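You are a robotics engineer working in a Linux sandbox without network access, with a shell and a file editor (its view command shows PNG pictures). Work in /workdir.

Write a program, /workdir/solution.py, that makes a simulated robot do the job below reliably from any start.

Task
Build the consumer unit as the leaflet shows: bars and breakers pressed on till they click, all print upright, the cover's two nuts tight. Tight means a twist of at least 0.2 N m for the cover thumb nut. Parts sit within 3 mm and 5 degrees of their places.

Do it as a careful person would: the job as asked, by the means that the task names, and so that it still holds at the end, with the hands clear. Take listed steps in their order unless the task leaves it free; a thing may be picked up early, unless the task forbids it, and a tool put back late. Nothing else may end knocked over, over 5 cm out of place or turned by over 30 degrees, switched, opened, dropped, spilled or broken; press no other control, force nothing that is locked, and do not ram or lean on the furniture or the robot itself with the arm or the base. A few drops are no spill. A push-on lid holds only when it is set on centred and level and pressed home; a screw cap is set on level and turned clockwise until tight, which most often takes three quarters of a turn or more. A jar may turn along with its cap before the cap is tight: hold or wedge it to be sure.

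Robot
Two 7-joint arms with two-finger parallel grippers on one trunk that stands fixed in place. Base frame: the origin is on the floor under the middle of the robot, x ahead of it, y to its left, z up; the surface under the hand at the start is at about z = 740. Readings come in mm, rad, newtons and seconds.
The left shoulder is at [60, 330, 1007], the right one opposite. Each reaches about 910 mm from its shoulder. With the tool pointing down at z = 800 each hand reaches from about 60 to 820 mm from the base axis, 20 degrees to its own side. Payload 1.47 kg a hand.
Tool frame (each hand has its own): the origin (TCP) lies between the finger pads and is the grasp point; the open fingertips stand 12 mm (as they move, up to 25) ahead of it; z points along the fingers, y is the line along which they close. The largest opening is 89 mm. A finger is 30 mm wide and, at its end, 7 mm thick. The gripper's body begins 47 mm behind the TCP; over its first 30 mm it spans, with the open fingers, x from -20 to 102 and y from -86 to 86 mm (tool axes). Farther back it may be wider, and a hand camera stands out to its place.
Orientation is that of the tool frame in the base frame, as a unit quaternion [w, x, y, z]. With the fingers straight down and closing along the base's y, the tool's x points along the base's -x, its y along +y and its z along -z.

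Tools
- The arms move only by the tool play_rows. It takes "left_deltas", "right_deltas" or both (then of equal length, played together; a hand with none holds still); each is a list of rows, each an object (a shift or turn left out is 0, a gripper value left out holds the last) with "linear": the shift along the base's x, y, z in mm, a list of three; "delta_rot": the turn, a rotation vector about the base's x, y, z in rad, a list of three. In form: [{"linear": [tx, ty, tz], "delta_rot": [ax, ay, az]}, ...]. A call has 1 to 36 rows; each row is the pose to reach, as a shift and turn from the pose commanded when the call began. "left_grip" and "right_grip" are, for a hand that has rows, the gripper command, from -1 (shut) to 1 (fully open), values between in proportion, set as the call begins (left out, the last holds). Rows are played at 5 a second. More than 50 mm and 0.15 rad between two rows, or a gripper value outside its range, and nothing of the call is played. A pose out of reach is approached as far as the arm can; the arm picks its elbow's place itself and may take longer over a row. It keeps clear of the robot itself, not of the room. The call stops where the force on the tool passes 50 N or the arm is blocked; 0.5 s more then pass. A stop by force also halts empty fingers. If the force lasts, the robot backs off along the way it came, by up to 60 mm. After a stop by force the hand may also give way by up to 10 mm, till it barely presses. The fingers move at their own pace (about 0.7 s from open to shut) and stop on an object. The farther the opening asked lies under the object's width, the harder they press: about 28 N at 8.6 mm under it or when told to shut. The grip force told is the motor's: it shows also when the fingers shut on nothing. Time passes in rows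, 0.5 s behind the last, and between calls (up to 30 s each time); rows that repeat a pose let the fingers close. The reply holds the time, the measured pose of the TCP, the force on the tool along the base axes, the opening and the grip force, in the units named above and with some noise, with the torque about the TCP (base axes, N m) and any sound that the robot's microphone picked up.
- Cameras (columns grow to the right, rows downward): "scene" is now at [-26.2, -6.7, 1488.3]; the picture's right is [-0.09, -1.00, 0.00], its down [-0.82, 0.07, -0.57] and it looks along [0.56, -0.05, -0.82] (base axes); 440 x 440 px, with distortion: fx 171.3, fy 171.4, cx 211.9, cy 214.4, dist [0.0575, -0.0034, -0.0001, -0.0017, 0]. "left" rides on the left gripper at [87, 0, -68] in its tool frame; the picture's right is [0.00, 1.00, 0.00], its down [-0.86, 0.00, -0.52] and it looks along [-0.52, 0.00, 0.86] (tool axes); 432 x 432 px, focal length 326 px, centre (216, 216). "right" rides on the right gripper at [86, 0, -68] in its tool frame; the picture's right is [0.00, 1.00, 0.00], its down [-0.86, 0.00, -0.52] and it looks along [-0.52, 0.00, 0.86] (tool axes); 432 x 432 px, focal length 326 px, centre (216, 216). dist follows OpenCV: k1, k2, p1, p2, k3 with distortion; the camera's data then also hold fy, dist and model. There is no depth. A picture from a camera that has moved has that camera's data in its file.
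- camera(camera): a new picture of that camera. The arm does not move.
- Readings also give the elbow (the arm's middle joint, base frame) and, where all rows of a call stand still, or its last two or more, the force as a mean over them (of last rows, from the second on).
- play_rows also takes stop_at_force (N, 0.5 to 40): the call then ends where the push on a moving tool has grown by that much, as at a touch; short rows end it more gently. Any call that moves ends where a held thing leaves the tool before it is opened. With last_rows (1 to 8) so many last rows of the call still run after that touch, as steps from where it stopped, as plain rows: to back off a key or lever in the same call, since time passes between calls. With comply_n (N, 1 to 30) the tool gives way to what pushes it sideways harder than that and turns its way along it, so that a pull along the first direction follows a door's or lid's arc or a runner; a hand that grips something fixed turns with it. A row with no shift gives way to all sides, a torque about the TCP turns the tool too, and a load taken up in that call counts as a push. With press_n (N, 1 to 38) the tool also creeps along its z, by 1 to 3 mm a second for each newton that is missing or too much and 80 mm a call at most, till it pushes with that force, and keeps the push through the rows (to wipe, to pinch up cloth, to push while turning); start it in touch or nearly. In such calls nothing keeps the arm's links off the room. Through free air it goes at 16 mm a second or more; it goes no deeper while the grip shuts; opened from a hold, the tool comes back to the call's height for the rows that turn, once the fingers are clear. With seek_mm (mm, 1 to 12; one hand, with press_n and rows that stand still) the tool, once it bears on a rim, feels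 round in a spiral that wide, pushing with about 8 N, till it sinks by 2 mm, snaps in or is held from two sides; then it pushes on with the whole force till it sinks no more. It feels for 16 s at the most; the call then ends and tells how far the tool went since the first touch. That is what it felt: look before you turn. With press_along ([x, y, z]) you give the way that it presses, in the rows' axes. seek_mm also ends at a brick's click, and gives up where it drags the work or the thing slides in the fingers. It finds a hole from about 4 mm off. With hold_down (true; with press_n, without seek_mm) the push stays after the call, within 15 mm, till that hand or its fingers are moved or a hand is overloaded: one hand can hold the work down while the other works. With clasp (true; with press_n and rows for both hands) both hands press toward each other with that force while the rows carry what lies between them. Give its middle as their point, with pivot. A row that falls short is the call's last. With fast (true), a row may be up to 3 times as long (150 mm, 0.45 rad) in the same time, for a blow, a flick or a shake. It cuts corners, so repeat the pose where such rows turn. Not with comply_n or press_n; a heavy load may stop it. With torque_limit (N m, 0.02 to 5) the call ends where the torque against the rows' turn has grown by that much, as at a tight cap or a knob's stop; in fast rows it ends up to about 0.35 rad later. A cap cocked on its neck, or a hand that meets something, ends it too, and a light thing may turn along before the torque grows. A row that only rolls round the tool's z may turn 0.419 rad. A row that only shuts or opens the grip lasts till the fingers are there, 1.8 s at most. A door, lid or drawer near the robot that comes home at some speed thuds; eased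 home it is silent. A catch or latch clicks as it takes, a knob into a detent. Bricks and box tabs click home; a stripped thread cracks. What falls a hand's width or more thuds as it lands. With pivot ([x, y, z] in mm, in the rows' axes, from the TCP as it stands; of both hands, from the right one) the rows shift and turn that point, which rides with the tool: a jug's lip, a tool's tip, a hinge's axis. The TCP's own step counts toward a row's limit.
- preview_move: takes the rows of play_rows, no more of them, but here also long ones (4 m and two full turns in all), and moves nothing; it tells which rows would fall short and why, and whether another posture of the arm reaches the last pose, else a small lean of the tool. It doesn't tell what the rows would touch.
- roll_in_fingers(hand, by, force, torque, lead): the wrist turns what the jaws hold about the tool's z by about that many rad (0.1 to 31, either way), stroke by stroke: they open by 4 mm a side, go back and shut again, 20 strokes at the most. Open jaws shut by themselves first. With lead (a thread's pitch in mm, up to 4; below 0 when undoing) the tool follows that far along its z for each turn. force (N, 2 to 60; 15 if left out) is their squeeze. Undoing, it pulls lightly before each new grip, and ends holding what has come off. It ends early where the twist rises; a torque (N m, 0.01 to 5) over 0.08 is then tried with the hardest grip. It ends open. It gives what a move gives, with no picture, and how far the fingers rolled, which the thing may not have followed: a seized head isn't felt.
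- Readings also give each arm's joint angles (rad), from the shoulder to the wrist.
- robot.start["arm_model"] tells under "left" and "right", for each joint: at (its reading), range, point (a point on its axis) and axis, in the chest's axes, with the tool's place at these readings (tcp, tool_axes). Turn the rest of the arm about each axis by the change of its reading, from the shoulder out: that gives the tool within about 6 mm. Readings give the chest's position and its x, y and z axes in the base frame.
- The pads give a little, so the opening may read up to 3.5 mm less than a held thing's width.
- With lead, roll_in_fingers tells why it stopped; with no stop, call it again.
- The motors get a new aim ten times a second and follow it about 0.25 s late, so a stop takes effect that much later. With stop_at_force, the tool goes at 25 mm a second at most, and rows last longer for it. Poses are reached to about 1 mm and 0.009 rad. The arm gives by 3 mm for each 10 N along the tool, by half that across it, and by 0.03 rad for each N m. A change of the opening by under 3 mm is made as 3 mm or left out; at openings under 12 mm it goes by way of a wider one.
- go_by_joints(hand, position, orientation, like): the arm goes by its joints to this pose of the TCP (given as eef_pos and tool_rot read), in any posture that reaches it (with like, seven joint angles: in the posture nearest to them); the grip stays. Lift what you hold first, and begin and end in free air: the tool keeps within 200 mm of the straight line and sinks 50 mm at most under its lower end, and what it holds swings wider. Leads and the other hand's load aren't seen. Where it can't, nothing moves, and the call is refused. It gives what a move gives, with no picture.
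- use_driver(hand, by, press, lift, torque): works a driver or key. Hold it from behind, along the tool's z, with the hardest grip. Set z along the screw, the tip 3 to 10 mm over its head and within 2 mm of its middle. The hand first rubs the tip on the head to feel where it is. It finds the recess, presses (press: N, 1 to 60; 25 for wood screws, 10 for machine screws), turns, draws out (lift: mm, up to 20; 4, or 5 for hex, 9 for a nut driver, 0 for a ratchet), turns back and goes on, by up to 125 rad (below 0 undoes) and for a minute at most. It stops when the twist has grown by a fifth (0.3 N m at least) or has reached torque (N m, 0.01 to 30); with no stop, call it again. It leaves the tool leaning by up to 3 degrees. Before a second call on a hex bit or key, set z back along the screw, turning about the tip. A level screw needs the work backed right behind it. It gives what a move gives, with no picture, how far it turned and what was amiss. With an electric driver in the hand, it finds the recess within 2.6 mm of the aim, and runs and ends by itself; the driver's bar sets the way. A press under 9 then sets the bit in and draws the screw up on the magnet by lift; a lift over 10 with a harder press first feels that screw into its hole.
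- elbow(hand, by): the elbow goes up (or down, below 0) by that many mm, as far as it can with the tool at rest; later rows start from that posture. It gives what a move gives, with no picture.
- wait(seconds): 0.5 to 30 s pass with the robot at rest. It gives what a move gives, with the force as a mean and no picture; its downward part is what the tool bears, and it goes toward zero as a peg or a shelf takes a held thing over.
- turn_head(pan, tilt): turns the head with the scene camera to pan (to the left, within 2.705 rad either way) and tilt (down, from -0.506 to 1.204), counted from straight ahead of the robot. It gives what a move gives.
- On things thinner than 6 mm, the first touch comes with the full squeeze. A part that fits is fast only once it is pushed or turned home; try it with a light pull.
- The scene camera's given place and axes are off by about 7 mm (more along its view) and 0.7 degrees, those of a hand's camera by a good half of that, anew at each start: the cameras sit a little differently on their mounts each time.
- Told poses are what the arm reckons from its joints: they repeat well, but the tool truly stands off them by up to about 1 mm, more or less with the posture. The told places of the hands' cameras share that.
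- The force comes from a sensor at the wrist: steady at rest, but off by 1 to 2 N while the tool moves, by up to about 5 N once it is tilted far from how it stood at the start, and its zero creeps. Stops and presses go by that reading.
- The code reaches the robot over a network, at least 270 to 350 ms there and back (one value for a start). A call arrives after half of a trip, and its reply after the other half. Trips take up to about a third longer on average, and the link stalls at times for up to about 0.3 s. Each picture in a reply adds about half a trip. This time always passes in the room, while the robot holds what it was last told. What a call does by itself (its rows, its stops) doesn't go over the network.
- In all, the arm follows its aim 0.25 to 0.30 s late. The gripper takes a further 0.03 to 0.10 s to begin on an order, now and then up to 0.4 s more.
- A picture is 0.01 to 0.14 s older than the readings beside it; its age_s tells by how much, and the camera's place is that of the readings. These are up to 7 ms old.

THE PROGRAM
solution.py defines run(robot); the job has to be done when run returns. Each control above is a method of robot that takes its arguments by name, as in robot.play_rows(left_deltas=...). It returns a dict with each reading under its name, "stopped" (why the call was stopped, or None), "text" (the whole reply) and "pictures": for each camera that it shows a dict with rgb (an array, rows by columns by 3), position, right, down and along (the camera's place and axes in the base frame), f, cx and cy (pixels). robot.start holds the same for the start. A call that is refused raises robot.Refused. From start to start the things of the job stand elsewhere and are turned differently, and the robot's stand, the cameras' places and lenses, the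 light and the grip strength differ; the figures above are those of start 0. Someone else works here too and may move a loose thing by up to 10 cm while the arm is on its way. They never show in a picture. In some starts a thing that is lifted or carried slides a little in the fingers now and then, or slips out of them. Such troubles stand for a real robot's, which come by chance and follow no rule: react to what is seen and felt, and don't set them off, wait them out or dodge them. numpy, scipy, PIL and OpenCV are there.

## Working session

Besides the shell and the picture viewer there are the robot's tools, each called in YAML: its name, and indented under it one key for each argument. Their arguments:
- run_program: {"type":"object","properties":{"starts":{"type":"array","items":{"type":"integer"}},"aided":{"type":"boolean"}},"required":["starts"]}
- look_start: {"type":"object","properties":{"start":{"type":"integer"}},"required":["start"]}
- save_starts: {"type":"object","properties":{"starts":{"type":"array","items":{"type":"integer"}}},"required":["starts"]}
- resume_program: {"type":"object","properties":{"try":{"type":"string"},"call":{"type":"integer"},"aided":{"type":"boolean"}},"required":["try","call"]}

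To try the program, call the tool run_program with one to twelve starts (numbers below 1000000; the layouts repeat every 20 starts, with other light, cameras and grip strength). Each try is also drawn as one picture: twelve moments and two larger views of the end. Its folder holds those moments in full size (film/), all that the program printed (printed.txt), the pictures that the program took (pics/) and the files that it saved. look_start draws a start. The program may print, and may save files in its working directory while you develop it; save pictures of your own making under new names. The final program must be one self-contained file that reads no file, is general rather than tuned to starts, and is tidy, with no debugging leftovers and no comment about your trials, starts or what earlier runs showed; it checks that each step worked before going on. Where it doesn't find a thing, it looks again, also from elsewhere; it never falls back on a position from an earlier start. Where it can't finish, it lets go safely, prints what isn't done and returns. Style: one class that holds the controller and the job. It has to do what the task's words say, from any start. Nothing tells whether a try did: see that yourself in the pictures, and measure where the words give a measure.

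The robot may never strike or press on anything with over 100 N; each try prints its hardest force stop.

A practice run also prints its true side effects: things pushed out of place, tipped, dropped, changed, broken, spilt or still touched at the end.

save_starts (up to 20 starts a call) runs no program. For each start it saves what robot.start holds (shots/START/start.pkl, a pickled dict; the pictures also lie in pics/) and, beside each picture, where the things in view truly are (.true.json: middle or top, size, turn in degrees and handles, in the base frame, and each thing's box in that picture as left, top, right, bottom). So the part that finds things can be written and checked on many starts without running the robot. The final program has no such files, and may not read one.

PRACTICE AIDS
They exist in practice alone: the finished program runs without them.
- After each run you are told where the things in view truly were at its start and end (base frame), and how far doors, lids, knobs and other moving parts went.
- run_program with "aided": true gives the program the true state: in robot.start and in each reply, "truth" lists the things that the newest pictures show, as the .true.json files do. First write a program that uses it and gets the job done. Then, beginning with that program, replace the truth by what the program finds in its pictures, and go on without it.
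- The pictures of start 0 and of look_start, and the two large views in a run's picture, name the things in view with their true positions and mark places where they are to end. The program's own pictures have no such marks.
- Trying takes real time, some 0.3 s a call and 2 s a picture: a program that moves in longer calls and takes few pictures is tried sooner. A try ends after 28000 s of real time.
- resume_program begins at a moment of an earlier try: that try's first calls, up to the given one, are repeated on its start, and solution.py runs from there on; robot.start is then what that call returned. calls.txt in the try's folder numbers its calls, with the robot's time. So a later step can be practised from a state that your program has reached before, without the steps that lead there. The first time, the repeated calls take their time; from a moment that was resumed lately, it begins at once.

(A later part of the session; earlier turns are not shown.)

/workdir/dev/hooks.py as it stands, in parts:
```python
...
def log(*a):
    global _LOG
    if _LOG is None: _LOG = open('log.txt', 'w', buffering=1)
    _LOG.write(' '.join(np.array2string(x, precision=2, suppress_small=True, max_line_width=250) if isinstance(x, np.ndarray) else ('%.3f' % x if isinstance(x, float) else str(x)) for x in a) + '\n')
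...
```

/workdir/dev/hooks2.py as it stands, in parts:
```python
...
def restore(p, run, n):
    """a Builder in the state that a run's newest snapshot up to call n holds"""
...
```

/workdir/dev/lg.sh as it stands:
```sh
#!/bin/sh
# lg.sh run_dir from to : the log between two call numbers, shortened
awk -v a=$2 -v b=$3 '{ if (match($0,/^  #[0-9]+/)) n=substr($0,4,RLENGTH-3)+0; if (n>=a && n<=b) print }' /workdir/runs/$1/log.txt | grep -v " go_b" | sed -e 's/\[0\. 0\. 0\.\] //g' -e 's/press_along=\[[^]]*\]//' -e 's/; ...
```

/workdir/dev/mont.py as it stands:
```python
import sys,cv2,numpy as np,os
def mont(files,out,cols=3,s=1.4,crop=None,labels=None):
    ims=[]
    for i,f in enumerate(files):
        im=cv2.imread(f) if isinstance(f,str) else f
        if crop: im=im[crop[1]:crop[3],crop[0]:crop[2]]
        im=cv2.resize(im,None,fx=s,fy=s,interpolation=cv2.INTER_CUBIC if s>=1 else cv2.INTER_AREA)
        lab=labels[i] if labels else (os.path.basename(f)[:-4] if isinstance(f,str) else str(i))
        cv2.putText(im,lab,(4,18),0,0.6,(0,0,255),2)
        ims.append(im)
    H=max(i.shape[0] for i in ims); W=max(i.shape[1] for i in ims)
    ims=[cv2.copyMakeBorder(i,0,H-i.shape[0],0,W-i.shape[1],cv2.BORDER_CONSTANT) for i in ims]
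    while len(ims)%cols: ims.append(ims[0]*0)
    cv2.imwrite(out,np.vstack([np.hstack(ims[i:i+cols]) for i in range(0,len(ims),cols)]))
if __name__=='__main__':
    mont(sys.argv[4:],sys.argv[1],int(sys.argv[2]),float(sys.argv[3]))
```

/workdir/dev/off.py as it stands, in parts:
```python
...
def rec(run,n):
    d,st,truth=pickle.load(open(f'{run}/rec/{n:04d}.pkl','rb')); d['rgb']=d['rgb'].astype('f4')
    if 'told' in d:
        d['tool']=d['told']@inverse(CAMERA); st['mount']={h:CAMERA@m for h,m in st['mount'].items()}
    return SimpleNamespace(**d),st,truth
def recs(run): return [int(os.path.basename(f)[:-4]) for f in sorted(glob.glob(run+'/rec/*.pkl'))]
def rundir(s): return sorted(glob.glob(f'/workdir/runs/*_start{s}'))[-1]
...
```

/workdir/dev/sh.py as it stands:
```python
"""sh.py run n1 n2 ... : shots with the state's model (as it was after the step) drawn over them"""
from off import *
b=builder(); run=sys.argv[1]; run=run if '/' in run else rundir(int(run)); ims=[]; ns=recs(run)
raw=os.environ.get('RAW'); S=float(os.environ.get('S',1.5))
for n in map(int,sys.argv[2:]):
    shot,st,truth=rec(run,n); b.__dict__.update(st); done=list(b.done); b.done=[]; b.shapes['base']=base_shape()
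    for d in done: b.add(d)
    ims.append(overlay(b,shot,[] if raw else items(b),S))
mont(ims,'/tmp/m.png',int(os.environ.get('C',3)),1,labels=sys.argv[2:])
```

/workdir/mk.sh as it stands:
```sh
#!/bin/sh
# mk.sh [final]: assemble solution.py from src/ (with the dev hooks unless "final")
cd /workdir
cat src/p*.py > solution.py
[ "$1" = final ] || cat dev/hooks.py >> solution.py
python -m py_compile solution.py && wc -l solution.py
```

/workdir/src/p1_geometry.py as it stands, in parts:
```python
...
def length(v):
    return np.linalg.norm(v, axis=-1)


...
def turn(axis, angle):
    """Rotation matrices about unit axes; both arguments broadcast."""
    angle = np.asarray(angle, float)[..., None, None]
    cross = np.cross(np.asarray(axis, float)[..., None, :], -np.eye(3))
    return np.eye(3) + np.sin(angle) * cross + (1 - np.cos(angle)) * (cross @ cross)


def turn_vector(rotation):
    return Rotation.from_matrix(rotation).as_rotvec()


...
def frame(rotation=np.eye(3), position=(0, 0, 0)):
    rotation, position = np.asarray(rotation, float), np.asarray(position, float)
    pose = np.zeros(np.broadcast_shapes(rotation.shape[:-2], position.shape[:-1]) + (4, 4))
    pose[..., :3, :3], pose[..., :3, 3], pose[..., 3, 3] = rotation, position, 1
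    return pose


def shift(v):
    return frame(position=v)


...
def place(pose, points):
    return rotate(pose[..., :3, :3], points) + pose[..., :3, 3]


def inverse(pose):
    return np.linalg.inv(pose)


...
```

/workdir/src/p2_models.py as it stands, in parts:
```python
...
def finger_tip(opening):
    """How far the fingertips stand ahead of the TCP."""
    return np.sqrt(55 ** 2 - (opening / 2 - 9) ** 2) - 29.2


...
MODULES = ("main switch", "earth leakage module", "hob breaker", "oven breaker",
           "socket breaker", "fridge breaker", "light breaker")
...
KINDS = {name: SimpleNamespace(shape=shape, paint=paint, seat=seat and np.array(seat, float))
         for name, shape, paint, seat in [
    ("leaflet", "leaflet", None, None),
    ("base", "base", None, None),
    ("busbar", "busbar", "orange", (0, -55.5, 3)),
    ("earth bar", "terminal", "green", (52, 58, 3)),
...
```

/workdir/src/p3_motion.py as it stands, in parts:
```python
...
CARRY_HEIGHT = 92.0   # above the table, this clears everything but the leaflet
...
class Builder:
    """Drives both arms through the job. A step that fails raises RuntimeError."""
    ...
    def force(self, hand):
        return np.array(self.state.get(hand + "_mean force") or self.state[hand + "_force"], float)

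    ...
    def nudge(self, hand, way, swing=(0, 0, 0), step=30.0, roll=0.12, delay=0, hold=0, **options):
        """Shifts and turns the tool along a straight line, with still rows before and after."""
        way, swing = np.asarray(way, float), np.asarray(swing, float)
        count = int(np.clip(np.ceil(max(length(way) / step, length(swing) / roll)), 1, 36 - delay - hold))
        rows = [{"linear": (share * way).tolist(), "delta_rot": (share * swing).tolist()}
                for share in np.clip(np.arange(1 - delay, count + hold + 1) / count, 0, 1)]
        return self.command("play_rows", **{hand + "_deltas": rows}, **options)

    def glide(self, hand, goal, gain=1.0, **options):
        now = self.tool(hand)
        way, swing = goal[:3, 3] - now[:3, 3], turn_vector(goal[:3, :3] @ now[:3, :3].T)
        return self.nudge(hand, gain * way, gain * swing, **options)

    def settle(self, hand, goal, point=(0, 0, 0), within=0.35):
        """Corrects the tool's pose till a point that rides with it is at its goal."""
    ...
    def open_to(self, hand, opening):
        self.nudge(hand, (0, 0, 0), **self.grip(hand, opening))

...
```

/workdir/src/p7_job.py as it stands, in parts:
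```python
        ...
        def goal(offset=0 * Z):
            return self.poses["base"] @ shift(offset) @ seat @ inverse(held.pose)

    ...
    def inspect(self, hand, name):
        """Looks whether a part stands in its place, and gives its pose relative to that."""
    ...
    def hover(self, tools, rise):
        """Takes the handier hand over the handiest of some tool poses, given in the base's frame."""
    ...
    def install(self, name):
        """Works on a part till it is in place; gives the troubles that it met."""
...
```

```bash
cd /workdir; cat > dev/pr.sh <<'E'
#!/bin/sh
# pr.sh run from to: compact view of pressing calls
awk -v a=$2 -v b=$3 '{ if (match($0,/^  #[0-9]+/)) n=substr($0,4,RLENGTH-3)+0; if (n>=a && n<=b) print }' /workdir/runs/$1/log.txt | grep "press_n\|pressed\|^==\|stop_at_force=4\|measure [a-z ]* 1 score" | grep -v "measure base" | sed -e 's/^ *#\([0-9]*\) t[0-9]* . play.*press_n=\([0-9]*\).*->/\1 \2N/' -e 's/^ *#\([0-9]*\) t[0-9]* . play.*stop_at_force=4 ->/\1 touch/' -e 's/ w [0-9.]*//' -e 's/stopped in row.*//' -e 's/stops so far.*hardest at//' -e 's/[],[]//g' -e 's/  */ /g' | cut -c1-110
E
chmod +x dev/pr.sh; dev/pr.sh 017_start42 445 497; dev/pr.sh 017_start42 539 560;  dev/pr.sh 017_start42 606 626;  dev/pr.sh 017_start42 674 698; dev/pr.sh 017_start42 740 785
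```

```text
450 touch 435.1 -74.1 822.2 F 0.2 2.5 -0.5 T 0.26 -0.09 -0.12 
451 10N 435.3 -73.2 820.2 F -0.69 3.17 6.29 T 0.14 -0.12 -0.04 
452 1N 434.9 -72.7 820.3 F 1.26 -1.7 1.73 T -0.08 -0.21 0.02 
== fasten @454 oven breaker 
 measure oven breaker 1 score 0.502 share 0.585 moved 0.67 -1.26 1.03 -2.41 1.11 0.19
461 touch 438.2 -81.4 838.7 F -0.8 -0.3 0.6 T 0.06 -0.09 -0.01 
462 10N 438.4 -82.6 838.8 F -1.7 0.54 8.73 T 0.1 0.01 0.0 
463 14N 438.5 -82.8 838.4 F -1.68 0.92 13.08 T 0.14 0.01 -0.03 
464 18N 439.0 -82.7 837.7 F -1.59 1.09 16.69 T 0.13 0.06 -0.03 
465 22N 440.0 -82.2 837.4 F -1.15 1.31 21.15 T 0.14 0.04 -0.1 
466 26N 440.6 -82.3 837.2 F -0.79 1.6 25.01 T 0.16 0.04 -0.07 
467 30N 441.9 -82.1 836.4 F -0.1 0.86 28.66 T 0.12 0.21 -0.06 
468 34N 442.2 -82.1 834.4 F -0.43 1.25 32.54 T 0.09 0.1 -0.03 
469 38N 442.3 -82.0 834.4 F -1.27 1.26 37.17 T 0.16 -0.07 -0.06 
470 38N 442.4 -82.1 834.4 F -0.95 0.6 37.76 T 0.05 -0.11 0.18 
471 34N 442.3 -82.0 834.4 F 0.45 -0.73 34.37 T 0.08 -0.12 -0.05 
472 22N 442.2 -81.8 834.5 F 1.78 -2.13 24.01 T -0.04 -0.19 -0.04 
473 10N 442.3 -81.6 834.7 F 2.12 -2.71 12.01 T -0.03 -0.16 -0.02 
474 2N 441.1 -80.3 834.9 F 0.92 -1.79 4.2 T 0.05 -0.11 0.0 
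 pressed oven breaker 38 False height 0.462
== fasten @475 oven breaker 
 measure oven breaker 1 score 0.416 share 0.634 moved -0.65 0.67 3.7 -0.08 3.37 -1.61
483 touch 437.3 -82.0 835.7 F -0.6 0.0 0.7 T 0.03 -0.09 0.0 
484 10N 438.0 -83.0 835.5 F -1.69 0.8 8.53 T 0.01 0.02 -0.01 
485 14N 438.1 -83.1 835.4 F -1.46 1.12 13.19 T 0.05 0.09 -0.02 
486 18N 438.5 -83.1 835.0 F -1.38 0.73 17.24 T 0.07 0.14 -0.01 
487 22N 438.7 -82.7 834.8 F -1.35 0.98 21.13 T 0.19 0.03 -0.06 
488 26N 438.9 -82.8 834.7 F -1.7 1.27 25.3 T 0.12 -0.07 -0.02 
489 30N 438.9 -82.8 834.7 F -1.7 1.25 29.4 T 0.17 0.0 -0.02 
490 34N 438.9 -82.8 834.6 F -2.13 1.24 33.17 T 0.18 -0.01 -0.01 
491 38N 439.1 -82.8 834.6 F -2.2 0.9 37.42 T 0.09 -0.08 -0.01 
492 38N 439.0 -82.8 834.6 F -1.25 0.74 37.9 T 0.09 -0.11 -0.03 
493 34N 439.0 -82.8 834.6 F 0.4 -1.47 34.29 T 0.03 -0.15 -0.02 
494 22N 439.0 -82.8 834.6 F 1.48 -2.58 24.39 T 0.0 -0.16 -0.01 
495 10N 438.8 -81.7 834.8 F 1.76 -3.08 12.08 T -0.06 -0.15 0.0 
496 2N 438.0 -81.1 835.1 F 0.82 -1.96 4.04 T 0.09 -0.14 0.0 
 pressed oven breaker 38 False height 0.609
== fasten @497 oven breaker 
== fasten @539 oven breaker 
 measure oven breaker 1 score 0.672 share 0.623 moved -0.43 -0.49 0.13 -3.13 0.5 0.08
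549 touch 437.3 -82.2 835.1 F -1.0 -0.2 0.9 T 0.06 -0.1 0.0 
550 10N 437.4 -82.5 835.0 F -2.11 0.85 8.59 T 0.04 -0.01 0.01 
551 14N 437.6 -82.5 834.9 F -1.71 0.99 13.15 T 0.04 0.07 0.01 
552 18N 438.2 -82.2 834.5 F -1.42 1.03 17.17 T 0.13 0.09 -0.01 
553 22N 438.4 -82.3 834.4 F -1.62 0.89 21.34 T 0.13 -0.02 0.02 
554 26N 438.4 -82.3 834.3 F -1.9 0.7 25.31 T 0.08 -0.14 0.01 heard: snap
555 18N 438.5 -82.3 834.3 F -0.09 -1.61 19.16 T 0.06 -0.17 0.01 
556 2N 437.0 -80.1 835.0 F 1.31 -1.87 5.33 T 0.08 -0.16 0.01 
 pressed oven breaker 26 True height 0.525
 measure oven breaker 1 score 0.510 share 0.529 moved -3.81 -0.58 0.27 -2.47 4.69 0.4 
== pick @560 socket breaker 
== fasten @606 socket breaker 
 measure socket breaker 1 score 0.434 share 0.593 moved 0.86 -2.37 0.43 -2.72 -0.16 0.83
613 touch 438.2 -64.5 839.0 F -0.7 -0.2 0.5 T 0.03 -0.08 0.01 
614 10N 438.3 -65.3 838.6 F -1.8 0.63 8.65 T 0.03 -0.03 0.01 
615 14N 438.8 -65.4 837.5 F -1.63 0.7 12.82 T 0.13 -0.05 -0.01 
616 18N 439.1 -65.1 837.0 F -1.52 1.22 17.02 T 0.12 -0.01 -0.04 
617 22N 439.1 -65.1 837.0 F -1.45 0.83 21.03 T 0.08 -0.02 0.02 
618 26N 440.9 -65.2 836.3 F -1.32 1.18 25.09 T 0.1 0.06 -0.03 
619 30N 440.6 -64.7 834.5 F 0.13 0.93 27.64 T 0.09 -0.12 0.01 heard: snap | 50 N | 
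620 22N 440.6 -65.0 834.4 F -3.94 2.7 17.85 T 0.17 0.01 0.01 50 N
621 10N 440.7 -64.9 834.4 F 0.2 -1.62 11.81 T 0.08 -0.17 -0.01 50 N
622 2N 439.4 -63.2 834.5 F 0.37 -1.86 3.66 T 0.03 -0.19 0.0 50 N
 pressed socket breaker 30 True height 0.013
 measure socket breaker 1 score 0.763 share 0.642 moved -0.03 -0.24 -1.08 -2.64 -1.13 0.54
== pick @626 fridge breaker 
== fasten @674 fridge breaker 
 measure fridge breaker 1 score 0.698 share 0.663 moved -0.28 0.45 2.46 -0.59 -0.48 0.92
681 touch 437.7 -46.0 837.3 F 0.2 0.4 0.1 T -0.04 -0.03 0.01 50 N | 
682 10N 438.0 -45.1 837.1 F -1.33 -0.32 8.89 T -0.05 0.1 -0.02 50 N
683 14N 438.9 -45.0 837.0 F -0.96 -0.65 13.25 T -0.03 0.13 0.02 50 N
684 18N 439.7 -45.4 836.3 F 0.05 -0.77 17.23 T -0.1 0.23 0.03 50 N
685 22N 440.8 -45.7 835.9 F -0.23 -1.58 21.38 T -0.14 0.24 0.03 50 N
686 26N 440.2 -46.5 833.3 F -1.06 -1.94 23.93 T -0.15 0.08 0.01 50 N
687 30N 440.3 -46.4 833.3 F -1.28 -1.01 29.23 T -0.06 0.08 0.0 50 N
688 34N 440.3 -46.4 833.3 F -1.31 -0.92 33.45 T -0.08 0.0 -0.03 50 N
689 38N 440.3 -46.3 833.3 F -1.15 -0.8 37.27 T 0.01 0.01 0.0 50 N
690 38N 440.3 -46.3 833.2 F -0.74 -0.59 37.95 T 0.01 -0.01 -0.02 heard: snap | 50 N
691 34N 440.3 -46.3 833.2 F 0.53 0.4 34.62 T 0.01 -0.05 0.0 50 N
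692 22N 440.2 -46.4 833.3 F 2.56 2.17 23.74 T 0.04 -0.1 0.02 50 N
693 10N 440.0 -46.6 833.4 F 2.36 2.28 11.84 T 0.08 -0.08 -0.02 50 N
694 2N 438.6 -47.5 833.5 F 1.63 0.73 3.51 T -0.02 -0.07 -0.01 50 N
 pressed fridge breaker 38 True height -0.691
 measure fridge breaker 1 score 0.705 share 0.580 moved -0.73 -0.82 -1.29 -2.98 0.79 1.39
== pick @698 light breaker 
== fasten @740 light breaker 
 measure light breaker 1 score 0.653 share 0.676 moved 1.57 0.79 3.77 -0.86 -1.62 1.76
747 touch 438.8 -28.1 838.9 F -0.8 -0.4 0.5 T 0.03 -0.15 0.02 50 N | 
748 10N 439.2 -28.3 838.5 F -2.17 0.56 8.76 T 0.05 -0.06 0.02 50 N
749 14N 439.3 -28.3 838.0 F -2.16 0.71 13.05 T 0.1 -0.05 -0.01 50 N
750 18N 440.0 -28.5 837.5 F -1.9 1.16 17.22 T 0.14 0.01 -0.05 50 N
751 22N 441.0 -28.3 837.4 F -1.65 1.46 21.48 T 0.21 0.07 -0.06 50 N
752 26N 442.2 -27.7 836.8 F -0.47 0.95 24.36 T 0.08 0.04 -0.03 50 N
753 30N 442.0 -27.7 834.5 F -1.68 1.47 28.44 T 0.0 -0.07 -0.02 50 N
754 34N 442.1 -27.6 834.5 F -2.02 1.03 33.15 T 0.12 -0.1 -0.04 50 N
755 38N 442.1 -27.6 834.4 F -2.22 0.75 37.23 T 0.13 -0.18 -0.02 50 N
756 38N 442.1 -27.6 834.4 F -1.9 0.6 37.87 T 0.12 -0.18 -0.01 50 N
757 34N 442.1 -27.6 834.4 F -0.53 -0.73 34.35 T 0.1 -0.22 0.0 50 N
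758 22N 442.0 -27.5 834.5 F 1.09 -2.26 23.91 T 0.0 -0.26 -0.02 50 N
759 10N 441.9 -27.3 834.6 F 1.6 -2.7 11.85 T -0.01 -0.23 0.0 50 N
760 2N 440.5 -26.0 834.9 F 0.93 -1.85 3.81 T 0.08 -0.23 0.02 50 N
 pressed light breaker 38 False height 0.440
== fasten @761 light breaker 
 measure light breaker 1 score 0.739 share 0.637 moved 0.51 -0.36 0.15 -3.1 -1.09 0.79
768 touch 438.7 -28.4 835.1 F -0.8 -0.4 1.0 T 0.08 -0.14 0.01 50 N | 
769 10N 438.8 -29.0 835.1 F -2.09 -0.07 8.36 T 0.08 -0.03 0.01 50 N
770 14N 439.0 -28.9 834.9 F -2.02 -0.02 13.56 T 0.07 0.08 0.03 50 N
771 18N 439.2 -29.0 834.7 F -2.05 0.11 17.21 T 0.08 0.12 0.0 50 N
772 22N 439.5 -29.1 834.5 F -2.31 0.42 21.5 T 0.18 -0.02 -0.01 50 N
773 26N 439.6 -29.2 834.5 F -2.07 0.65 24.78 T 0.09 -0.13 -0.01 50 N
774 30N 439.6 -29.2 834.5 F -1.78 0.42 29.33 T 0.15 -0.05 0.0 50 N
775 34N 439.7 -29.2 834.4 F -1.94 0.23 33.03 T 0.1 -0.16 0.01 50 N
776 38N 439.7 -29.2 834.4 F -2.31 0.77 37.56 T 0.14 -0.12 0.0 50 N
777 38N 439.7 -29.2 834.4 F -1.89 0.71 37.8 T 0.15 -0.13 -0.01 50 N
778 34N 439.7 -29.2 834.4 F -0.07 -1.14 34.46 T 0.1 -0.17 -0.01 50 N
779 22N 439.5 -28.9 834.4 F 1.43 -2.41 24.04 T 0.12 -0.21 0.01 heard: snap | 50 N
780 10N 439.0 -27.9 834.7 F 1.78 -2.28 11.98 T -0.04 -0.21 -0.01 50 N
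781 2N 437.4 -26.9 834.8 F 0.96 -1.58 3.89 T 0.08 -0.17 0.01 50 N
 pressed light breaker 38 True height 0.315
 measure light breaker 1 score 0.742 share 0.637 moved 0.07 -0.46 0.07 -2.67 -0.89 0.95
== pick @785 cover 
```

```bash
cd /workdir/dev; cat > tr.py <<'E'
"""tr.py run n... : truth of the parts relative to the true base at shots (n<0: the last)"""
from off import *
run=sys.argv[1]; run='/workdir/runs/'+run if '_' in run else rundir(int(run))
for n in map(int,sys.argv[2:]):
    n=recs(run)[n] if n<0 else n
    shot,st,truth=rec(run,n); base=[t for t in truth if 'unit base' in t['name']][0]
    B=frame(turn(Z,np.radians(base['yaw'])),base['centre'][:2]+[740])
    print(n,'base',base['centre'],base['yaw'],'; '.join('%s %s t%d'%(t['name'].split()[0] if 'unit' not in t['name'] else 'cover',np.round(place(inverse(B),t['centre']),1).tolist(),t['tilt']) for t in truth if t is not base and length(np.array(t['centre'])-base['centre'])<130))
E
python tr.py 017_start42 785 -1; python tr.py 016_start47 575; python tr.py 016_start42 620; RAW=1 S=1.2 python sh.py /workdir/runs/017_start42 785 816 $(ls ../runs/017_start42/rec | tail -1 | cut -c1-4); W=170 dev/lg.sh 017_start42 797 860 2>/dev/null || W=170 ./lg.sh 017_start42 800 860 | sed 's/50 N//'
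```

```text
785 base [441.0, -101.0, 776.0] -91.0 neutral [-52.0, 58.1, 17.0] t0; earth [52.0, 57.9, 18.0] t0; insulated [-0.0, -55.0, 17.0] t0; main [63.1, -7.9, 42.0] t0; earth [27.2, -8.5, 42.0] t0; hob [0.1, -7.0, 43.0] t1; oven [-17.9, -7.3, 43.0] t1; socket [-35.9, -6.6, 43.0] t1; fridge [-53.9, -6.9, 43.0] t1; light [-72.9, -6.3, 43.0] t2
849 base [441.0, -101.0, 776.0] -91.0 cover [0.0, 0.0, 64.0] t0; neutral [-52.0, 58.1, 17.0] t0; earth [52.0, 57.9, 18.0] t0; insulated [-0.0, -55.0, 17.0] t0; main [63.1, -7.9, 42.0] t0; earth [27.2, -8.5, 42.0] t0; hob [0.1, -7.0, 43.0] t1; oven [-17.9, -7.3, 43.0] t1; socket [-35.9, -6.6, 43.0] t1; fridge [-53.9, -6.9, 43.0] t1; light [-72.9, -6.3, 43.0] t2; cover [101.0, -0.2, 71.0] t0
575 base [497.0, -136.0, 776.0] 14.0 neutral [-51.5, 58.2, 17.0] t0; earth [52.4, 57.0, 17.0] t0; insulated [-0.4, -55.5, 17.0] t0; main [63.8, -8.7, 43.0] t0; earth [27.7, -9.0, 42.0] t0; hob [0.7, -9.5, 43.0] t1; oven [-17.5, -8.0, 43.0] t1; socket [-35.9, -7.5, 43.0] t2; fridge [-53.6, -8.3, 46.0] t1; light [-72.3, -8.8, 43.0] t2
 #801 shot right
 track cover edges 0.8
 measure base 1 score 0.575 share 0.202 moved [ 1.07 1.1 -0. -0. 0. -0.46]
 #802 t1451 r play 4x [ 0.1 0.6 -17.2] [ 0.003 -0.001 0.002] stop_at_force=7 -> [483.6, -101.1, 852.3] F [0.2, 0.1, -3.9] T [0.01, -0.14, -0.01] w 11.900 
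 #804 shot right
 track cover edges 0.873 SLID [-0.04 0. -0.11 0.01 -0.28 0.01]
 measure base 1 score 0.577 share 0.167 moved [ 0.6 1.24 0.01 0. -0. -0.29]
 #805 t1455 r play 2x [-0.1 0.3 0.5] [ 0. 0.002 -0.005] -> [483.6, -99.7, 852.8] F [0.3, 0.2, -3.4] T [0.01, -0.12, 0.0] w 11.900 
 #806 t1456 r play 2x [-0.3 -0.9 -0.1] [-0.002 -0.002 0.001] -> [483.5, -100.6, 852.6] F [0.3, 0.0, -3.6] T [0.02, -0.12, 0.01] w 11.900 
 #807 t1458 r play 2x [-0.2 -0.2 0.1] [-0.002 -0.002 0.001] -> [482.6, -100.5, 852.7] F [0.5, 0.2, -3.9] T [-0.02, -0.1, 0.0] w 11.900 
 #808 t1459 r play 2x [ 0.5 -0.3 -0. ] [0.006 0.001 0.001] -> [483.9, -100.8, 852.8] F [-0.2, 0.5, -3.7] T [-0.06, -0.2, 0.0] w 11.900 
 #809 t1460 r play 2x [-0.5 -0. -0.1] [-0.002 -0.002 0.001] -> [482.9, -100.6, 852.7] F [-0.1, 0.5, -3.8] T [-0.06, -0.18, 0.0] w 11.900 
 #810 t1464 r play 11x [ 0.4 -0.2 -30. ] [-0.002 0.003 -0.007] stop_at_force=4 -> [483.3, -101.2, 823.9] F [-0.1, 0.1, -2.1] T [-0.18, 0.11, -0.03] w 11.900  | STOP11
 #811 t1466 r play 7x press_n=4 comply_n=1.5 -> [482.8, -101.2, 823.8] F [-0.06, 0.57, 0.77] T [0.06, -0.02, -0.03] w 11.900 
 #812 t1468 r play 7x press_n=1 comply_n=1.5 -> [482.9, -101.0, 825.1] F [1.09, 0.87, -1.43] T [0.25, 0.05, 0.2] w 11.900 
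 #813 t1469 r play 1x right_grip=-0.62 -> [482.9, -100.9, 824.0] F [0.21, 0.25, -0.54] T [0.01, 0.02, 0.0] w 16.800 
 #814 t1471 r play 3x [ 0. 0. 45.] -> [482.6, -101.1, 869.3] F [0.1, 0.2, -1.0] T [-0.03, 0.0, -0.02] w 16.800 
== fasten @814 cover []
 #816 shot right
 measure base 1 score 0.542 share 0.234 moved [ 0.64 0.69 -0.02 0. 0. -0.6 ]
 measure cover 1 score 0.585 share 0.396 moved [ 0.18 -0.8 0.04 -0.78 -0.26 -0.4 ]
DONE cover t 1472.2
== pick @816 first nut []
 plan right w 26.400 lean 0.000 tip [-3.83 -9.24 7. ] cpu 2.6
 #817 t1477 r play 1x right_grip=-0.05 -> [482.6, -101.1, 869.4] F [-0.08, 0.28, -0.76] T [-0.05, -0.04, -0.01] w 42.300 
 #820 shot right
 #821 t1484 r play 1x [-0.7 -2.6 -7.6] [ 0.001 0.003 -0.001] -> [659.8, -336.3, 840.3] F [0.3, 0.3, -0.6] T [-0.01, 0.0, 0.01] w 42.900 
 #822 t1487 r play 14x [ 1. 1.8 -68.1] [-0.001 -0.006 -0.001] stop_at_force=7 -> [661.4, -334.6, 772.8] F [0.1, 0.4, -0.6] T [-0.04, -0.02, 0.0] w 42.900 
 #823 t1488 r play 1x right_grip=-1.0 -> [661.3, -334.6, 772.7] F [0.13, 0.41, -0.65] T [-0.03, -0.03, 0.0] w 26.100 
 #825 shot right
 gripped off [ 0.38 0. 0.53 -0. 0.03 -0. ] traced 30
 #826 t1493 r play 7x [ 0. 0. 92.] -> [660.9, -335.0, 864.5] F [0.3, 0.2, -1.7] T [-0.03, 0.01, 0.0] w 26.100 
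 #828 shot right
 track first nut edges 0.9
== pass_on @828 right ['first nut']
 -- seat right
 #831 shot right
 track first nut edges 0.8
 measure base 1 score 0.324 share 0.374 moved [ 0.08 -1.06 -0.05 0. 0. 0.02]
 #832 t1500 r play 2x [-2. 0.3 -0.4] [-0.001 0.001 -0.002] -> [441.4, -210.0, 882.1] F [0.1, 0.0, -1.0] T [0.03, -0.03, 0.0] w 26.100 
 #833 t1503 r play 7x [ 0.2 -0.1 -33.5] [-0.001 0.001 -0.002] stop_at_force=7 -> [441.6, -209.6, 848.3] F [0.0, 0.3, -0.9] T [-0.04, -0.04, 0.0] w 26.100 
 #835 shot right
 track first nut edges 0.8
 measure base 1 score 0.401 share 0.239 moved [-0.45 -0.09 -0.02 0. 0. 0.13]
 #836 t1506 r play 2x [-0. -0.5 0. ] [-0.001 0.001 -0.002] -> [441.6, -210.8, 848.6] F [0.1, 0.2, -1.2] T [-0.02, -0.01, 0.01] w 26.100 
 #837 t1507 r play 2x [0. 0.6 0. ] [-0.002 -0.006 0.006] -> [441.7, -209.4, 848.3] F [0.2, 0.2, -1.0] T [-0.02, -0.01, 0.01] w 26.100 
 #838 t1508 r play 2x [-0. -0.6 0.3] [ 0.006 0. -0. ] -> [441.5, -210.6, 849.2] F [-0.2, 0.2, -1.1] T [-0.01, -0.07, 0.0] w 26.100 
 #839 t1510 r play 2x [ 0.1 0.4 -0.4] [-0.001 0.001 -0. ] -> [441.9, -209.7, 849.0] F [0.0, 0.3, -1.1] T [-0.03, -0.05, 0.0] w 26.100 
 #840 t1511 r play 2x [-0.2 -0.3 -0.3] [-0.001 0.001 -0. ] -> [441.5, -210.9, 848.5] F [0.1, 0.3, -1.2] T [-0.02, -0.02, 0.0] w 26.100 
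 #841 t1513 r play 5x [ 0.1 0.8 -12.9] [-0.001 0.001 -0. ] stop_at_force=4 -> [441.9, -210.2, 836.5] F [0.7, -0.5, -0.6] T [-0.04, 0.01, -0.01] w 25.500  | STOP5 touc
 #842 t1516 r play 7x press_n=4 comply_n=1.5 -> [441.9, -210.2, 836.5] F [0.12, -1.41, 3.21] T [-0.02, 0.04, 0.0] w 25.500 
 #843 t1518 r play 7x press_n=1 comply_n=1.5 -> [441.9, -210.2, 836.5] F [1.48, -0.1, 1.05] T [-0.04, -0.02, -0.01] w 25.500 
 #844 t1520 r play 1x right_grip=-0.29 -> [441.9, -210.2, 836.5] F [0.21, 0.3, -0.41] T [-0.01, -0.05, -0.01] w 30.700 
 #845 t1521 r play 3x [ 0. 0. 45.] -> [441.7, -210.4, 881.4] F [0.1, 0.1, -0.9] T [0.01, -0.04, 0.01] w 30.700 
== fasten @845 first nut []
 #846 t1522 r play 1x right_grip=-0.27 -> [441.7, -210.4, 881.1] F [0.16, 0.1, -0.62] T [0.02, -0.04, 0.01] w 30.700 
 #849 shot right
 measure base 1 score 0.525 share 0.592 moved [ 0.26 1.03 -0.03 0. 0. -0.69]
 #850 t1529 r play 11x [ -0.7 -0.1 -50.1] [ 0.003 -0. -0.013] stop_at_force=7 -> [438.5, -211.6, 828.4] F [0.5, 0.2, -0.8] T [-0.02, 0.03, 0.01] w 30.700 
!! fasten UFuncTypeError Cannot cast ufunc 'multiply' output from dtype('float64') to dtype('bool') with casting rule 'same_kind'
Traceback (most recent call last):
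 File "solution.py", line 1742, in run
 dev_run(p)
 ~~~~~~~^^^
 File "<string>", line 2, in dev_run
 File "solution.py", line 1671, in build
 troubles = self.install(name)
 File "solution.py", line 1658, in install
 self.advance(name)
 ~~~~~~~~~~~~^^^^^^
 File "solution.py", line 1645, in advance
 self.fasten(name)
 ~~~~~~~~~~~^^^^^^
 File "solution.py", line 1720, in g
 try: r = f(self, *a, **k)
 ~^^^^^^^^^^^^^^^
 File "solution.py", line 1576, in fasten
 self.tighten(name)
 ~~~~~~~~~~~~^^^^^^
 File "solution.py", line 1613, in tighten
 self.twist(hand, first, axis, NUT_WIDTH + 5, fast=True, roll=0.35)
 ~~~~~~~~~~^^^^^^^^^^^^^^^^^^^^^^^^^^^^^^^^^^^^^^^^^^^^^^^^^^^^^^^^
 File "solution.py", line 1625, in twist
 return self.nudge(hand, place(goal, point) - place(now, point), turn_vector(goal[:3, :3] @ now[:3, :3].T),
 ~~~~~~~~~~^^^^^^^^^^^^^^^^^^^^^^^^^^^^^^^^^^^^^^^^^^^^^^^^^^^^^^^^^^^^^^^^^^^^^^^^^^^^^^^^^^^^^^^^^
 File "solution.py", line 629, in nudge
 return self.command("play_rows", **{hand + "_deltas": rows}, **options)
 ~~~~~~~~~~~~^^^^^^^^^^^^^^^^^^^^^^^^^^^^^^^^^^^^^^^^^^^^^^^^^^^^
 File "solution.py", line 617, in command
 self.state = getattr(self.robot, control)(**arguments)
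 ~~~~~~~~~~~~~~~~~~~~~~~~~~~~^^^^^^^^^^^^^
 File "solution.py", line 1708, in g
 d += ' ' + ' '.join('%s=%s' % (k, np.round(v, 2)) for k, v in kw.items() if not k.endswith('_deltas'))
 ~~~~~~~~^^^^^^^^^^^^^^^^^^^^^^^^^^^^^^^^^^^^^^^^^^^^^^^^^^^^^^^^^^^^^^^^^^^^^^^^^^^^^^^^^^^
 File "solution.py", line 1708, in <genexpr>
 d += ' ' + ' '.join('%s=%s' % (k, np.round(v, 2)) for k, v in kw.items() if not k.endswith('_deltas'))
 ~~~~~~~~^^^^^^
numpy._core._exceptions._UFuncOutputCastingError: Cannot cast ufunc 'multiply' output from dtype('float64') to dtype('bool') with casting rule 'same_kind'

END sim 1529 real 1111 cpu 27 calls 851Traceback (most recent call last):
  File "/workdir/dev/tr.py", line 6, in <module>
    shot,st,truth=rec(run,n); base=[t for t in truth if 'unit base' in t['name']][0]
                  ~~~^^^^^^^
  File "/workdir/dev/off.py", line 18, in rec
    d,st,truth=pickle.load(open(f'{run}/rec/{n:04d}.pkl','rb')); d['rgb']=d['rgb'].astype('f4')
                           ~~~~^^^^^^^^^^^^^^^^^^^^^^^^^^^^^^^
FileNotFoundError: [Errno 2] No such file or directory: '/workdir/runs/016_start42/rec/0620.pkl'
```

View /tmp/m.png

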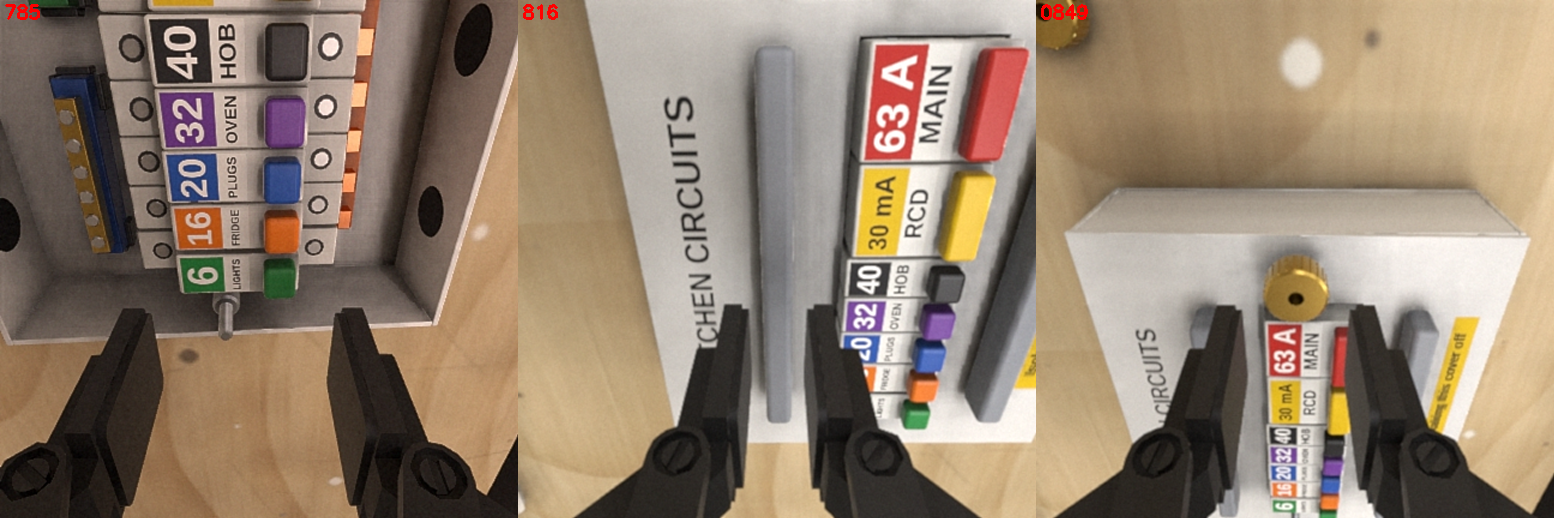

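```bash
cd /workdir; cat > dev/hooks3.py <<'E'
def servo(self, hand, goal, forces, zero, give=0.25, stop=True):
    drift = np.zeros(3); used = []
    for newtons in forces:
        miss = (goal[:3, 3] - self.tool(hand)[:3, 3] + give * (self.force(hand) - zero)) * (1, 1, 0)
        drift += 0.4 * miss * bool(used)
        way = miss + drift
        self.nudge(hand, way, step=0.7, hold=5, press_n=newtons, press_along=[0, 0, -1])
        used.append((newtons, way))
        log('      tilt', np.degrees(turn_vector(self.tool(hand)[:3, :3] @ goal[:3, :3].T)), 'way', way, 'off', self.tool(hand)[:3, 3] - goal[:3, 3])
        if self.clicked: break
    return used
def press_home(self, name):
    top = KINDS[name].seat + ((0, OFF[name], 62) if name in MODULES else (0, 0, 27))
    presses = frame(turn(Z, [0, np.pi]) @ turn(X, np.pi), top + finger_tip(0) * Z)
    hand, index = self.hover(presses, max(CARRY_HEIGHT - top[2], 35))
    self.open_to(hand, 50)
    self.inspect(hand, name)
    start, tool = self.tool(hand), self.poses["base"] @ presses[index]
    self.open_to(hand, 0)
    self.settle(hand, shift(20 * Z) @ tool, within=0.8)
    zero = self.force(hand)
    self.glide(hand, shift(-2 * Z) @ tool, stop_at_force=4, step=3)
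    used = servo(self, hand, tool, (6, 10, 14, 18, 22, 26, 30, 34, 38, 38, 38), zero)
    total = sum(w for _, w in used); top_n = used[-1][0]
    for k in (2, 1, 0):
        self.nudge(hand, -total / 3, step=0.7, hold=3, press_n=max(top_n * k / 3, 2), press_along=[0, 0, -1])
    log("    pressed", name, top_n, self.clicked, "height", self.tool(hand)[2, 3] - tool[2, 3])
    self.nudge(hand, (start[2, 3] - self.tool(hand)[2, 3]) * Z, step=15)
    self.open_to(hand, 50)
    self.inspect(hand, name)
Builder.press_home = press_home
OFF = {'hob breaker': 4, 'oven breaker': 0, 'socket breaker': 2}
def dev_run(p):
    b = restore(p, '016_start42', 367)
    for n in OFF: b.install(n)
E
./mk.sh
```

```text
1745 solution.py
```

resume_program:
  try: "016_start42"
  call: 367
  aided: true

```text
start 42: the program ran to its end; ended at 987 s after 179 calls; force stops 0; side effects: none; picture: runs/018_start42/film.png
truly, at the start (base frame, mm): consumer unit base middle [441.0, -100.0, 776.0], turned -91.0 degrees; consumer unit cover middle [364.0, -413.0, 750.0], turned -101.0 degrees; neutral terminal bar middle [288.0, -61.0, 747.0], turned 87.0 degrees; earth terminal bar middle [247.0, 51.0, 747.0], turned 129.0 degrees; insulated busbar middle [233.0, -123.0, 746.0], turned 95.0 degrees; main switch module middle [378.0, 103.0, 758.0], turned 102.0 degrees; earth leakage module middle [421.0, 350.0, 758.0], turned -159.0 degrees; hob breaker module middle [233.0, 230.0, 749.0], turned -135.0 degrees; oven breaker module middle [434.0, 228.0, 749.0], turned 128.0 degrees; socket breaker module middle [496.0, 106.0, 749.0], turned -29.0 degrees; fridge breaker module middle [560.0, 220.0, 749.0], turned -10.0 degrees; light breaker module middle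 [350.0, 231.0, 749.0], turned 63.0 degrees; cover thumb nut middle [541.0, -303.0, 748.0], turned 125.0 degrees; cover thumb nut middle [665.0, -326.0, 748.0], turned 133.0 degrees
truly, at the end (base frame, mm): consumer unit base middle [441.0, -100.0, 776.0], turned -91.0 degrees; consumer unit cover middle [364.0, -413.0, 750.0], turned -101.0 degrees; neutral terminal bar middle [500.0, -50.0, 757.0], turned -91.0 degrees; earth terminal bar middle [498.0, -153.0, 758.0], turned 89.0 degrees; insulated busbar middle [386.0, -99.0, 757.0], turned 89.0 degrees; main switch module middle [432.0, -164.0, 782.0], turned -92.0 degrees; earth leakage module middle [433.0, -127.0, 783.0], turned -92.0 degrees; hob breaker module middle [433.0, -100.0, 782.0], turned -91.0 degrees; oven breaker module middle [434.0, -82.0, 783.0], turned -91.0 degrees; socket breaker module middle [434.0, -64.0, 783.0], turned -91.0 degrees; fridge breaker module middle [560.0, 220.0, 749.0], turned -10.0 degrees; light breaker module middle [350.0, 231.0, 749.0], turned 63.0 degrees; cover thumb nut middle [541.0, -303.0, 748.0], turned 125.0 degrees; cover thumb nut middle [665.0, -326.0, 748.0], turned 133.0 degrees; leaflet middle [787.0, -47.0, 873.0], turned -98.0 degrees
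```

```bash
cd /workdir; cat > dev/pr.sh <<'E'
#!/bin/sh
# pr.sh run from to: compact view of pressing calls
awk -v a=$2 -v b=$3 '{ if (match($0,/^  #[0-9]+/)) n=substr($0,4,RLENGTH-3)+0; if (n>=a && n<=b) print }' /workdir/runs/$1/log.txt | grep "press_n\|pressed\|^== fas\|stop_at_force=4\|tilt\|^!!" | sed -e 's/^ *#\([0-9]*\) t[0-9]* . play.*press_n=\([0-9]*\).*->/\1 \2N/' -e 's/^ *#\([0-9]*\) t[0-9]* . play.*stop_at_force=4 ->/\1 touch/' -e 's/ w [0-9.]*//' -e 's/stopped in row.*//' -e 's/stops so far.*hardest at//' -e 's/[],[]//g' -e 's/  */ /g' | cut -c1-110 | awk '/tilt/{printf "%s", $0; next} {printf "\n%s", $0}'; echo
E
dev/pr.sh 018_start42 370 999; python dev/tr.py 018_start42 -1
```

```text
379 touch 432.6 -92.8 821.8 F 0.7 1.8 -1.4 T 0.18 -0.04 -0.21 
380 10N 433.7 -92.3 819.9 F -0.84 2.97 6.77 T 0.13 -0.04 -0.23 
381 1N 433.1 -91.4 820.0 F 1.3 -1.63 1.95 T -0.15 -0.02 -0.26 
== fasten @383 hob breaker 
390 touch 437.7 -99.5 838.9 F -0.2 -0.1 0.4 T 0.04 -0.06 -0.01 
391 6N 437.6 -100.0 838.7 F -0.63 0.95 5.83 T 0.09 -0.04 0.0  tilt -0.25 -0.24 -0.2 way -0.41 0.02 0. off 0.41 -0.39 4.21
392 10N 437.7 -99.5 838.5 F -0.49 0.21 9.31 T 0.1 -0.06 0.01  tilt -0.49 -0.48 -0.2 way -0.58 1.1 0. off 0.51 0.11 4.01
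393 14N 438.1 -99.9 838.1 F -0.39 0.88 13.59 T 0.15 -0.05 -0.01  tilt -0.57 -0.72 -0.2 way -0.84 0.45 0. off 0.91 -0.29 3.61
394 18N 437.8 -99.6 836.9 F -0.51 1.41 17.77 T 0.17 -0.01 0.0  tilt -0.82 -0.8 -0.2 way -1.56 1.28 0. off 0.61 0.01 2.41
395 22N 437.3 -99.2 836.5 F 0.78 1.47 21.65 T 0.16 -0.01 -0.03  tilt -0.9 -1.04 -0.2 way -1.52 1.31 0. off 0.11 0.41 2.01
396 26N 437.1 -99.3 834.2 F -0.22 1.13 24.89 T 0.19 -0.05 0.01 heard: snap tilt -1.15 -1.12 -0.2 way -0.6 0.97 0. off -0.09 0.31 -0.29
397 17N 437.3 -99.4 834.2 F -0.7 0.89 17.81 T 0.14 -0.04 0.01 
398 8N 437.4 -99.5 834.2 F -0.5 -0.06 9.26 T 0.06 -0.05 0.02 
399 2N 437.3 -99.4 834.3 F -0.58 0.13 3.04 T 0.07 -0.07 -0.01 
 pressed hob breaker 26 True height -0.192
448 touch 434.4 -73.1 822.5 F -0.7 2.3 -0.2 T 0.25 -0.05 -0.09 
449 10N 434.7 -72.7 820.2 F -1.17 2.8 6.5 T 0.14 -0.01 -0.07 
450 1N 434.2 -71.8 820.2 F 0.64 -1.19 1.8 T -0.05 -0.08 -0.19 
== fasten @452 oven breaker 
461 touch 433.9 -82.2 838.9 F -0.6 -0.3 1.2 T 0.1 -0.05 -0.01 
462 6N 433.8 -82.3 838.9 F -1.13 -0.07 5.95 T 0.05 -0.04 -0.01  tilt -0.41 -0.24 -0.01 way -0.38 0.49 0. off 0.25 -0.54 4.51
463 10N 433.5 -83.0 838.7 F -1.02 -0.47 9.49 T 0.04 0.03 -0.01  tilt -0.57 -0.4 -0.01 way -0.58 0.9 0. off -0.05 -1.24 4.31
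464 14N 433.3 -82.0 838.2 F -2.13 -0.19 13.73 T 0.04 0.13 0.01  tilt -0.65 -0.32 -0.01 way -0.28 2. 0. off -0.25 -0.24 3.81
465 18N 433.3 -82.1 838.2 F -2.87 -1.18 17.97 T 0.04 0.2 0.03  tilt -0.89 -0.4 -0.17 way -0.43 1.2 0. off -0.25 -0.34 3.81
466 22N 433.3 -82.1 838.2 F -2.71 -1.32 21.79 T 0.0 0.26 0.02  tilt -1.14 -0.48 -0.17 way -0.75 1.11 0. off -0.25 -0.34 3.81
467 26N 433.4 -82.2 838.2 F -2.86 -1.33 25.85 T 0.0 0.28 0.02  tilt -1.3 -0.64 -0.17 way -0.83 1.13 0. off -0.15 -0.44 3.81
468 30N 433.3 -82.1 838.1 F -1.63 -1.79 29.93 T -0.01 0.33 0.0  tilt -1.63 -0.8 -0.17 way -1.15 1.32 0. off -0.25 -0.34 3.71
469 34N 432.2 -81.0 834.0 F -2.35 -1.41 31.79 T 0.09 0.33 0.01 heard: snap tilt -1.38 -0.72 -0.17 way -0.76 1.11 0. off -1.35 0.76 -0.39
470 22N 432.4 -81.7 834.2 F -3.41 -0.12 23.6 T 0.09 0.22 0.03 
471 11N 432.5 -81.6 834.2 F -1.95 -0.79 11.69 T 0.05 0.1 0.02 
472 2N 433.6 -81.8 834.3 F -1.4 0.11 1.8 T 0.02 -0.1 0.0 
 pressed oven breaker 34 True height -0.087
519 touch 434.6 -56.2 823.1 F -0.3 1.7 0.3 T 0.23 -0.13 0.09 
520 10N 434.6 -54.8 819.9 F -0.76 2.86 5.84 T 0.04 -0.22 0.21 
521 1N 433.8 -54.8 820.9 F 0.84 -1.27 1.93 T -0.11 -0.18 0.1 
== fasten @523 socket breaker 
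530 touch 436.8 -65.1 839.2 F -0.6 -0.2 0.5 T 0.03 -0.08 0.0 
531 6N 435.8 -64.0 839.0 F -0.91 -0.57 5.75 T 0.01 -0.01 0.01  tilt -0.24 -0.08 0.06 way -0.73 0.96 0. off -0.27 0.12 4.57
532 10N 436.2 -65.7 838.6 F -2.41 -0.25 9.21 T 0.01 0.0 0.02  tilt -0.41 -0.08 0.06 way 0.27 -0.33 0. off 0.13 -1.58 4.17
533 14N 436.2 -65.3 837.6 F -2.69 -0.1 13.72 T 0.03 0.15 0.02  tilt -0.57 -0.08 0.06 way -0.74 2.07 0. off 0.13 -1.18 3.17
534 18N 436.1 -64.9 837.4 F -2.19 -2.26 17.94 T 0.02 0.16 0.04  tilt -0.65 -0.32 -0.1 way -1.07 2.18 0. off 0.03 -0.78 2.97
535 22N 436.1 -64.8 837.4 F -2.18 -1.75 21.81 T 0.01 0.18 0.03  tilt -0.9 -0.4 -0.1 way -1.01 1.34 0. off 0.03 -0.68 2.97
536 26N 435.8 -64.5 837.6 F -0.85 -3.75 25.95 T 0.01 0.21 0.03  tilt -1.22 -0.55 -0.26 way -1.18 1.47 0. off -0.27 -0.38 3.17
537 30N 435.8 -64.5 837.5 F -1.8 -2.53 29.66 T 0.0 0.26 0.03  tilt -1.38 -0.55 -0.26 way -0.47 0.46 0. off -0.27 -0.38 3.07
538 34N 435.7 -64.8 836.7 F -1.7 -2.88 33.68 T 0.24 0.41 -0.03  tilt -1.38 -0.55 -0.26 way -0.72 0.67 0. off -0.37 -0.68 2.27
539 38N 435.2 -64.6 833.9 F -3.47 -1.34 37.64 T 0.07 0.33 0.06 heard: snap tilt -1.39 -0.71 -0.26 way -0.55 0.88 0. off -0.87 -0.48 -0.53
540 25N 435.4 -64.7 833.9 F -3.5 -1.59 26.27 T 0.05 0.23 0.04 
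541 12N 435.5 -64.4 834.0 F -1.55 -1.89 12.4 T 0.02 0.05 0.02 
542 2N 436.3 -64.3 834.3 F -1.97 -0.01 2.59 T 0.03 -0.11 0.0 
 pressed socket breaker 38 True height -0.125
546 base [441.0, -100.0, 776.0] -91.0 neutral [-51.0, 58.1, 17.0] t0; earth [52.0, 57.9, 18.0] t0; insulated [-0.0, -55.0, 17.0] t0; main [64.1, -7.9, 42.0] t0; earth [27.1, -7.5, 43.0] t0; hob [0.1, -8.0, 42.0] t0; oven [-17.9, -7.3, 43.0] t0; socket [-35.9, -7.6, 43.0] t1
```

```bash
cd /workdir/dev; S=1.3 python sh.py /workdir/runs/017_start42 831 835 849; tail -2 ../runs/017_start42/calls.txt; head -2 ../runs/017_start42/calls.txt
```

```text
850 1528.8 s play_rows
851 1530.7 s play_rows
1 1.1 s play_rows
2 2.2 s play_rows
```

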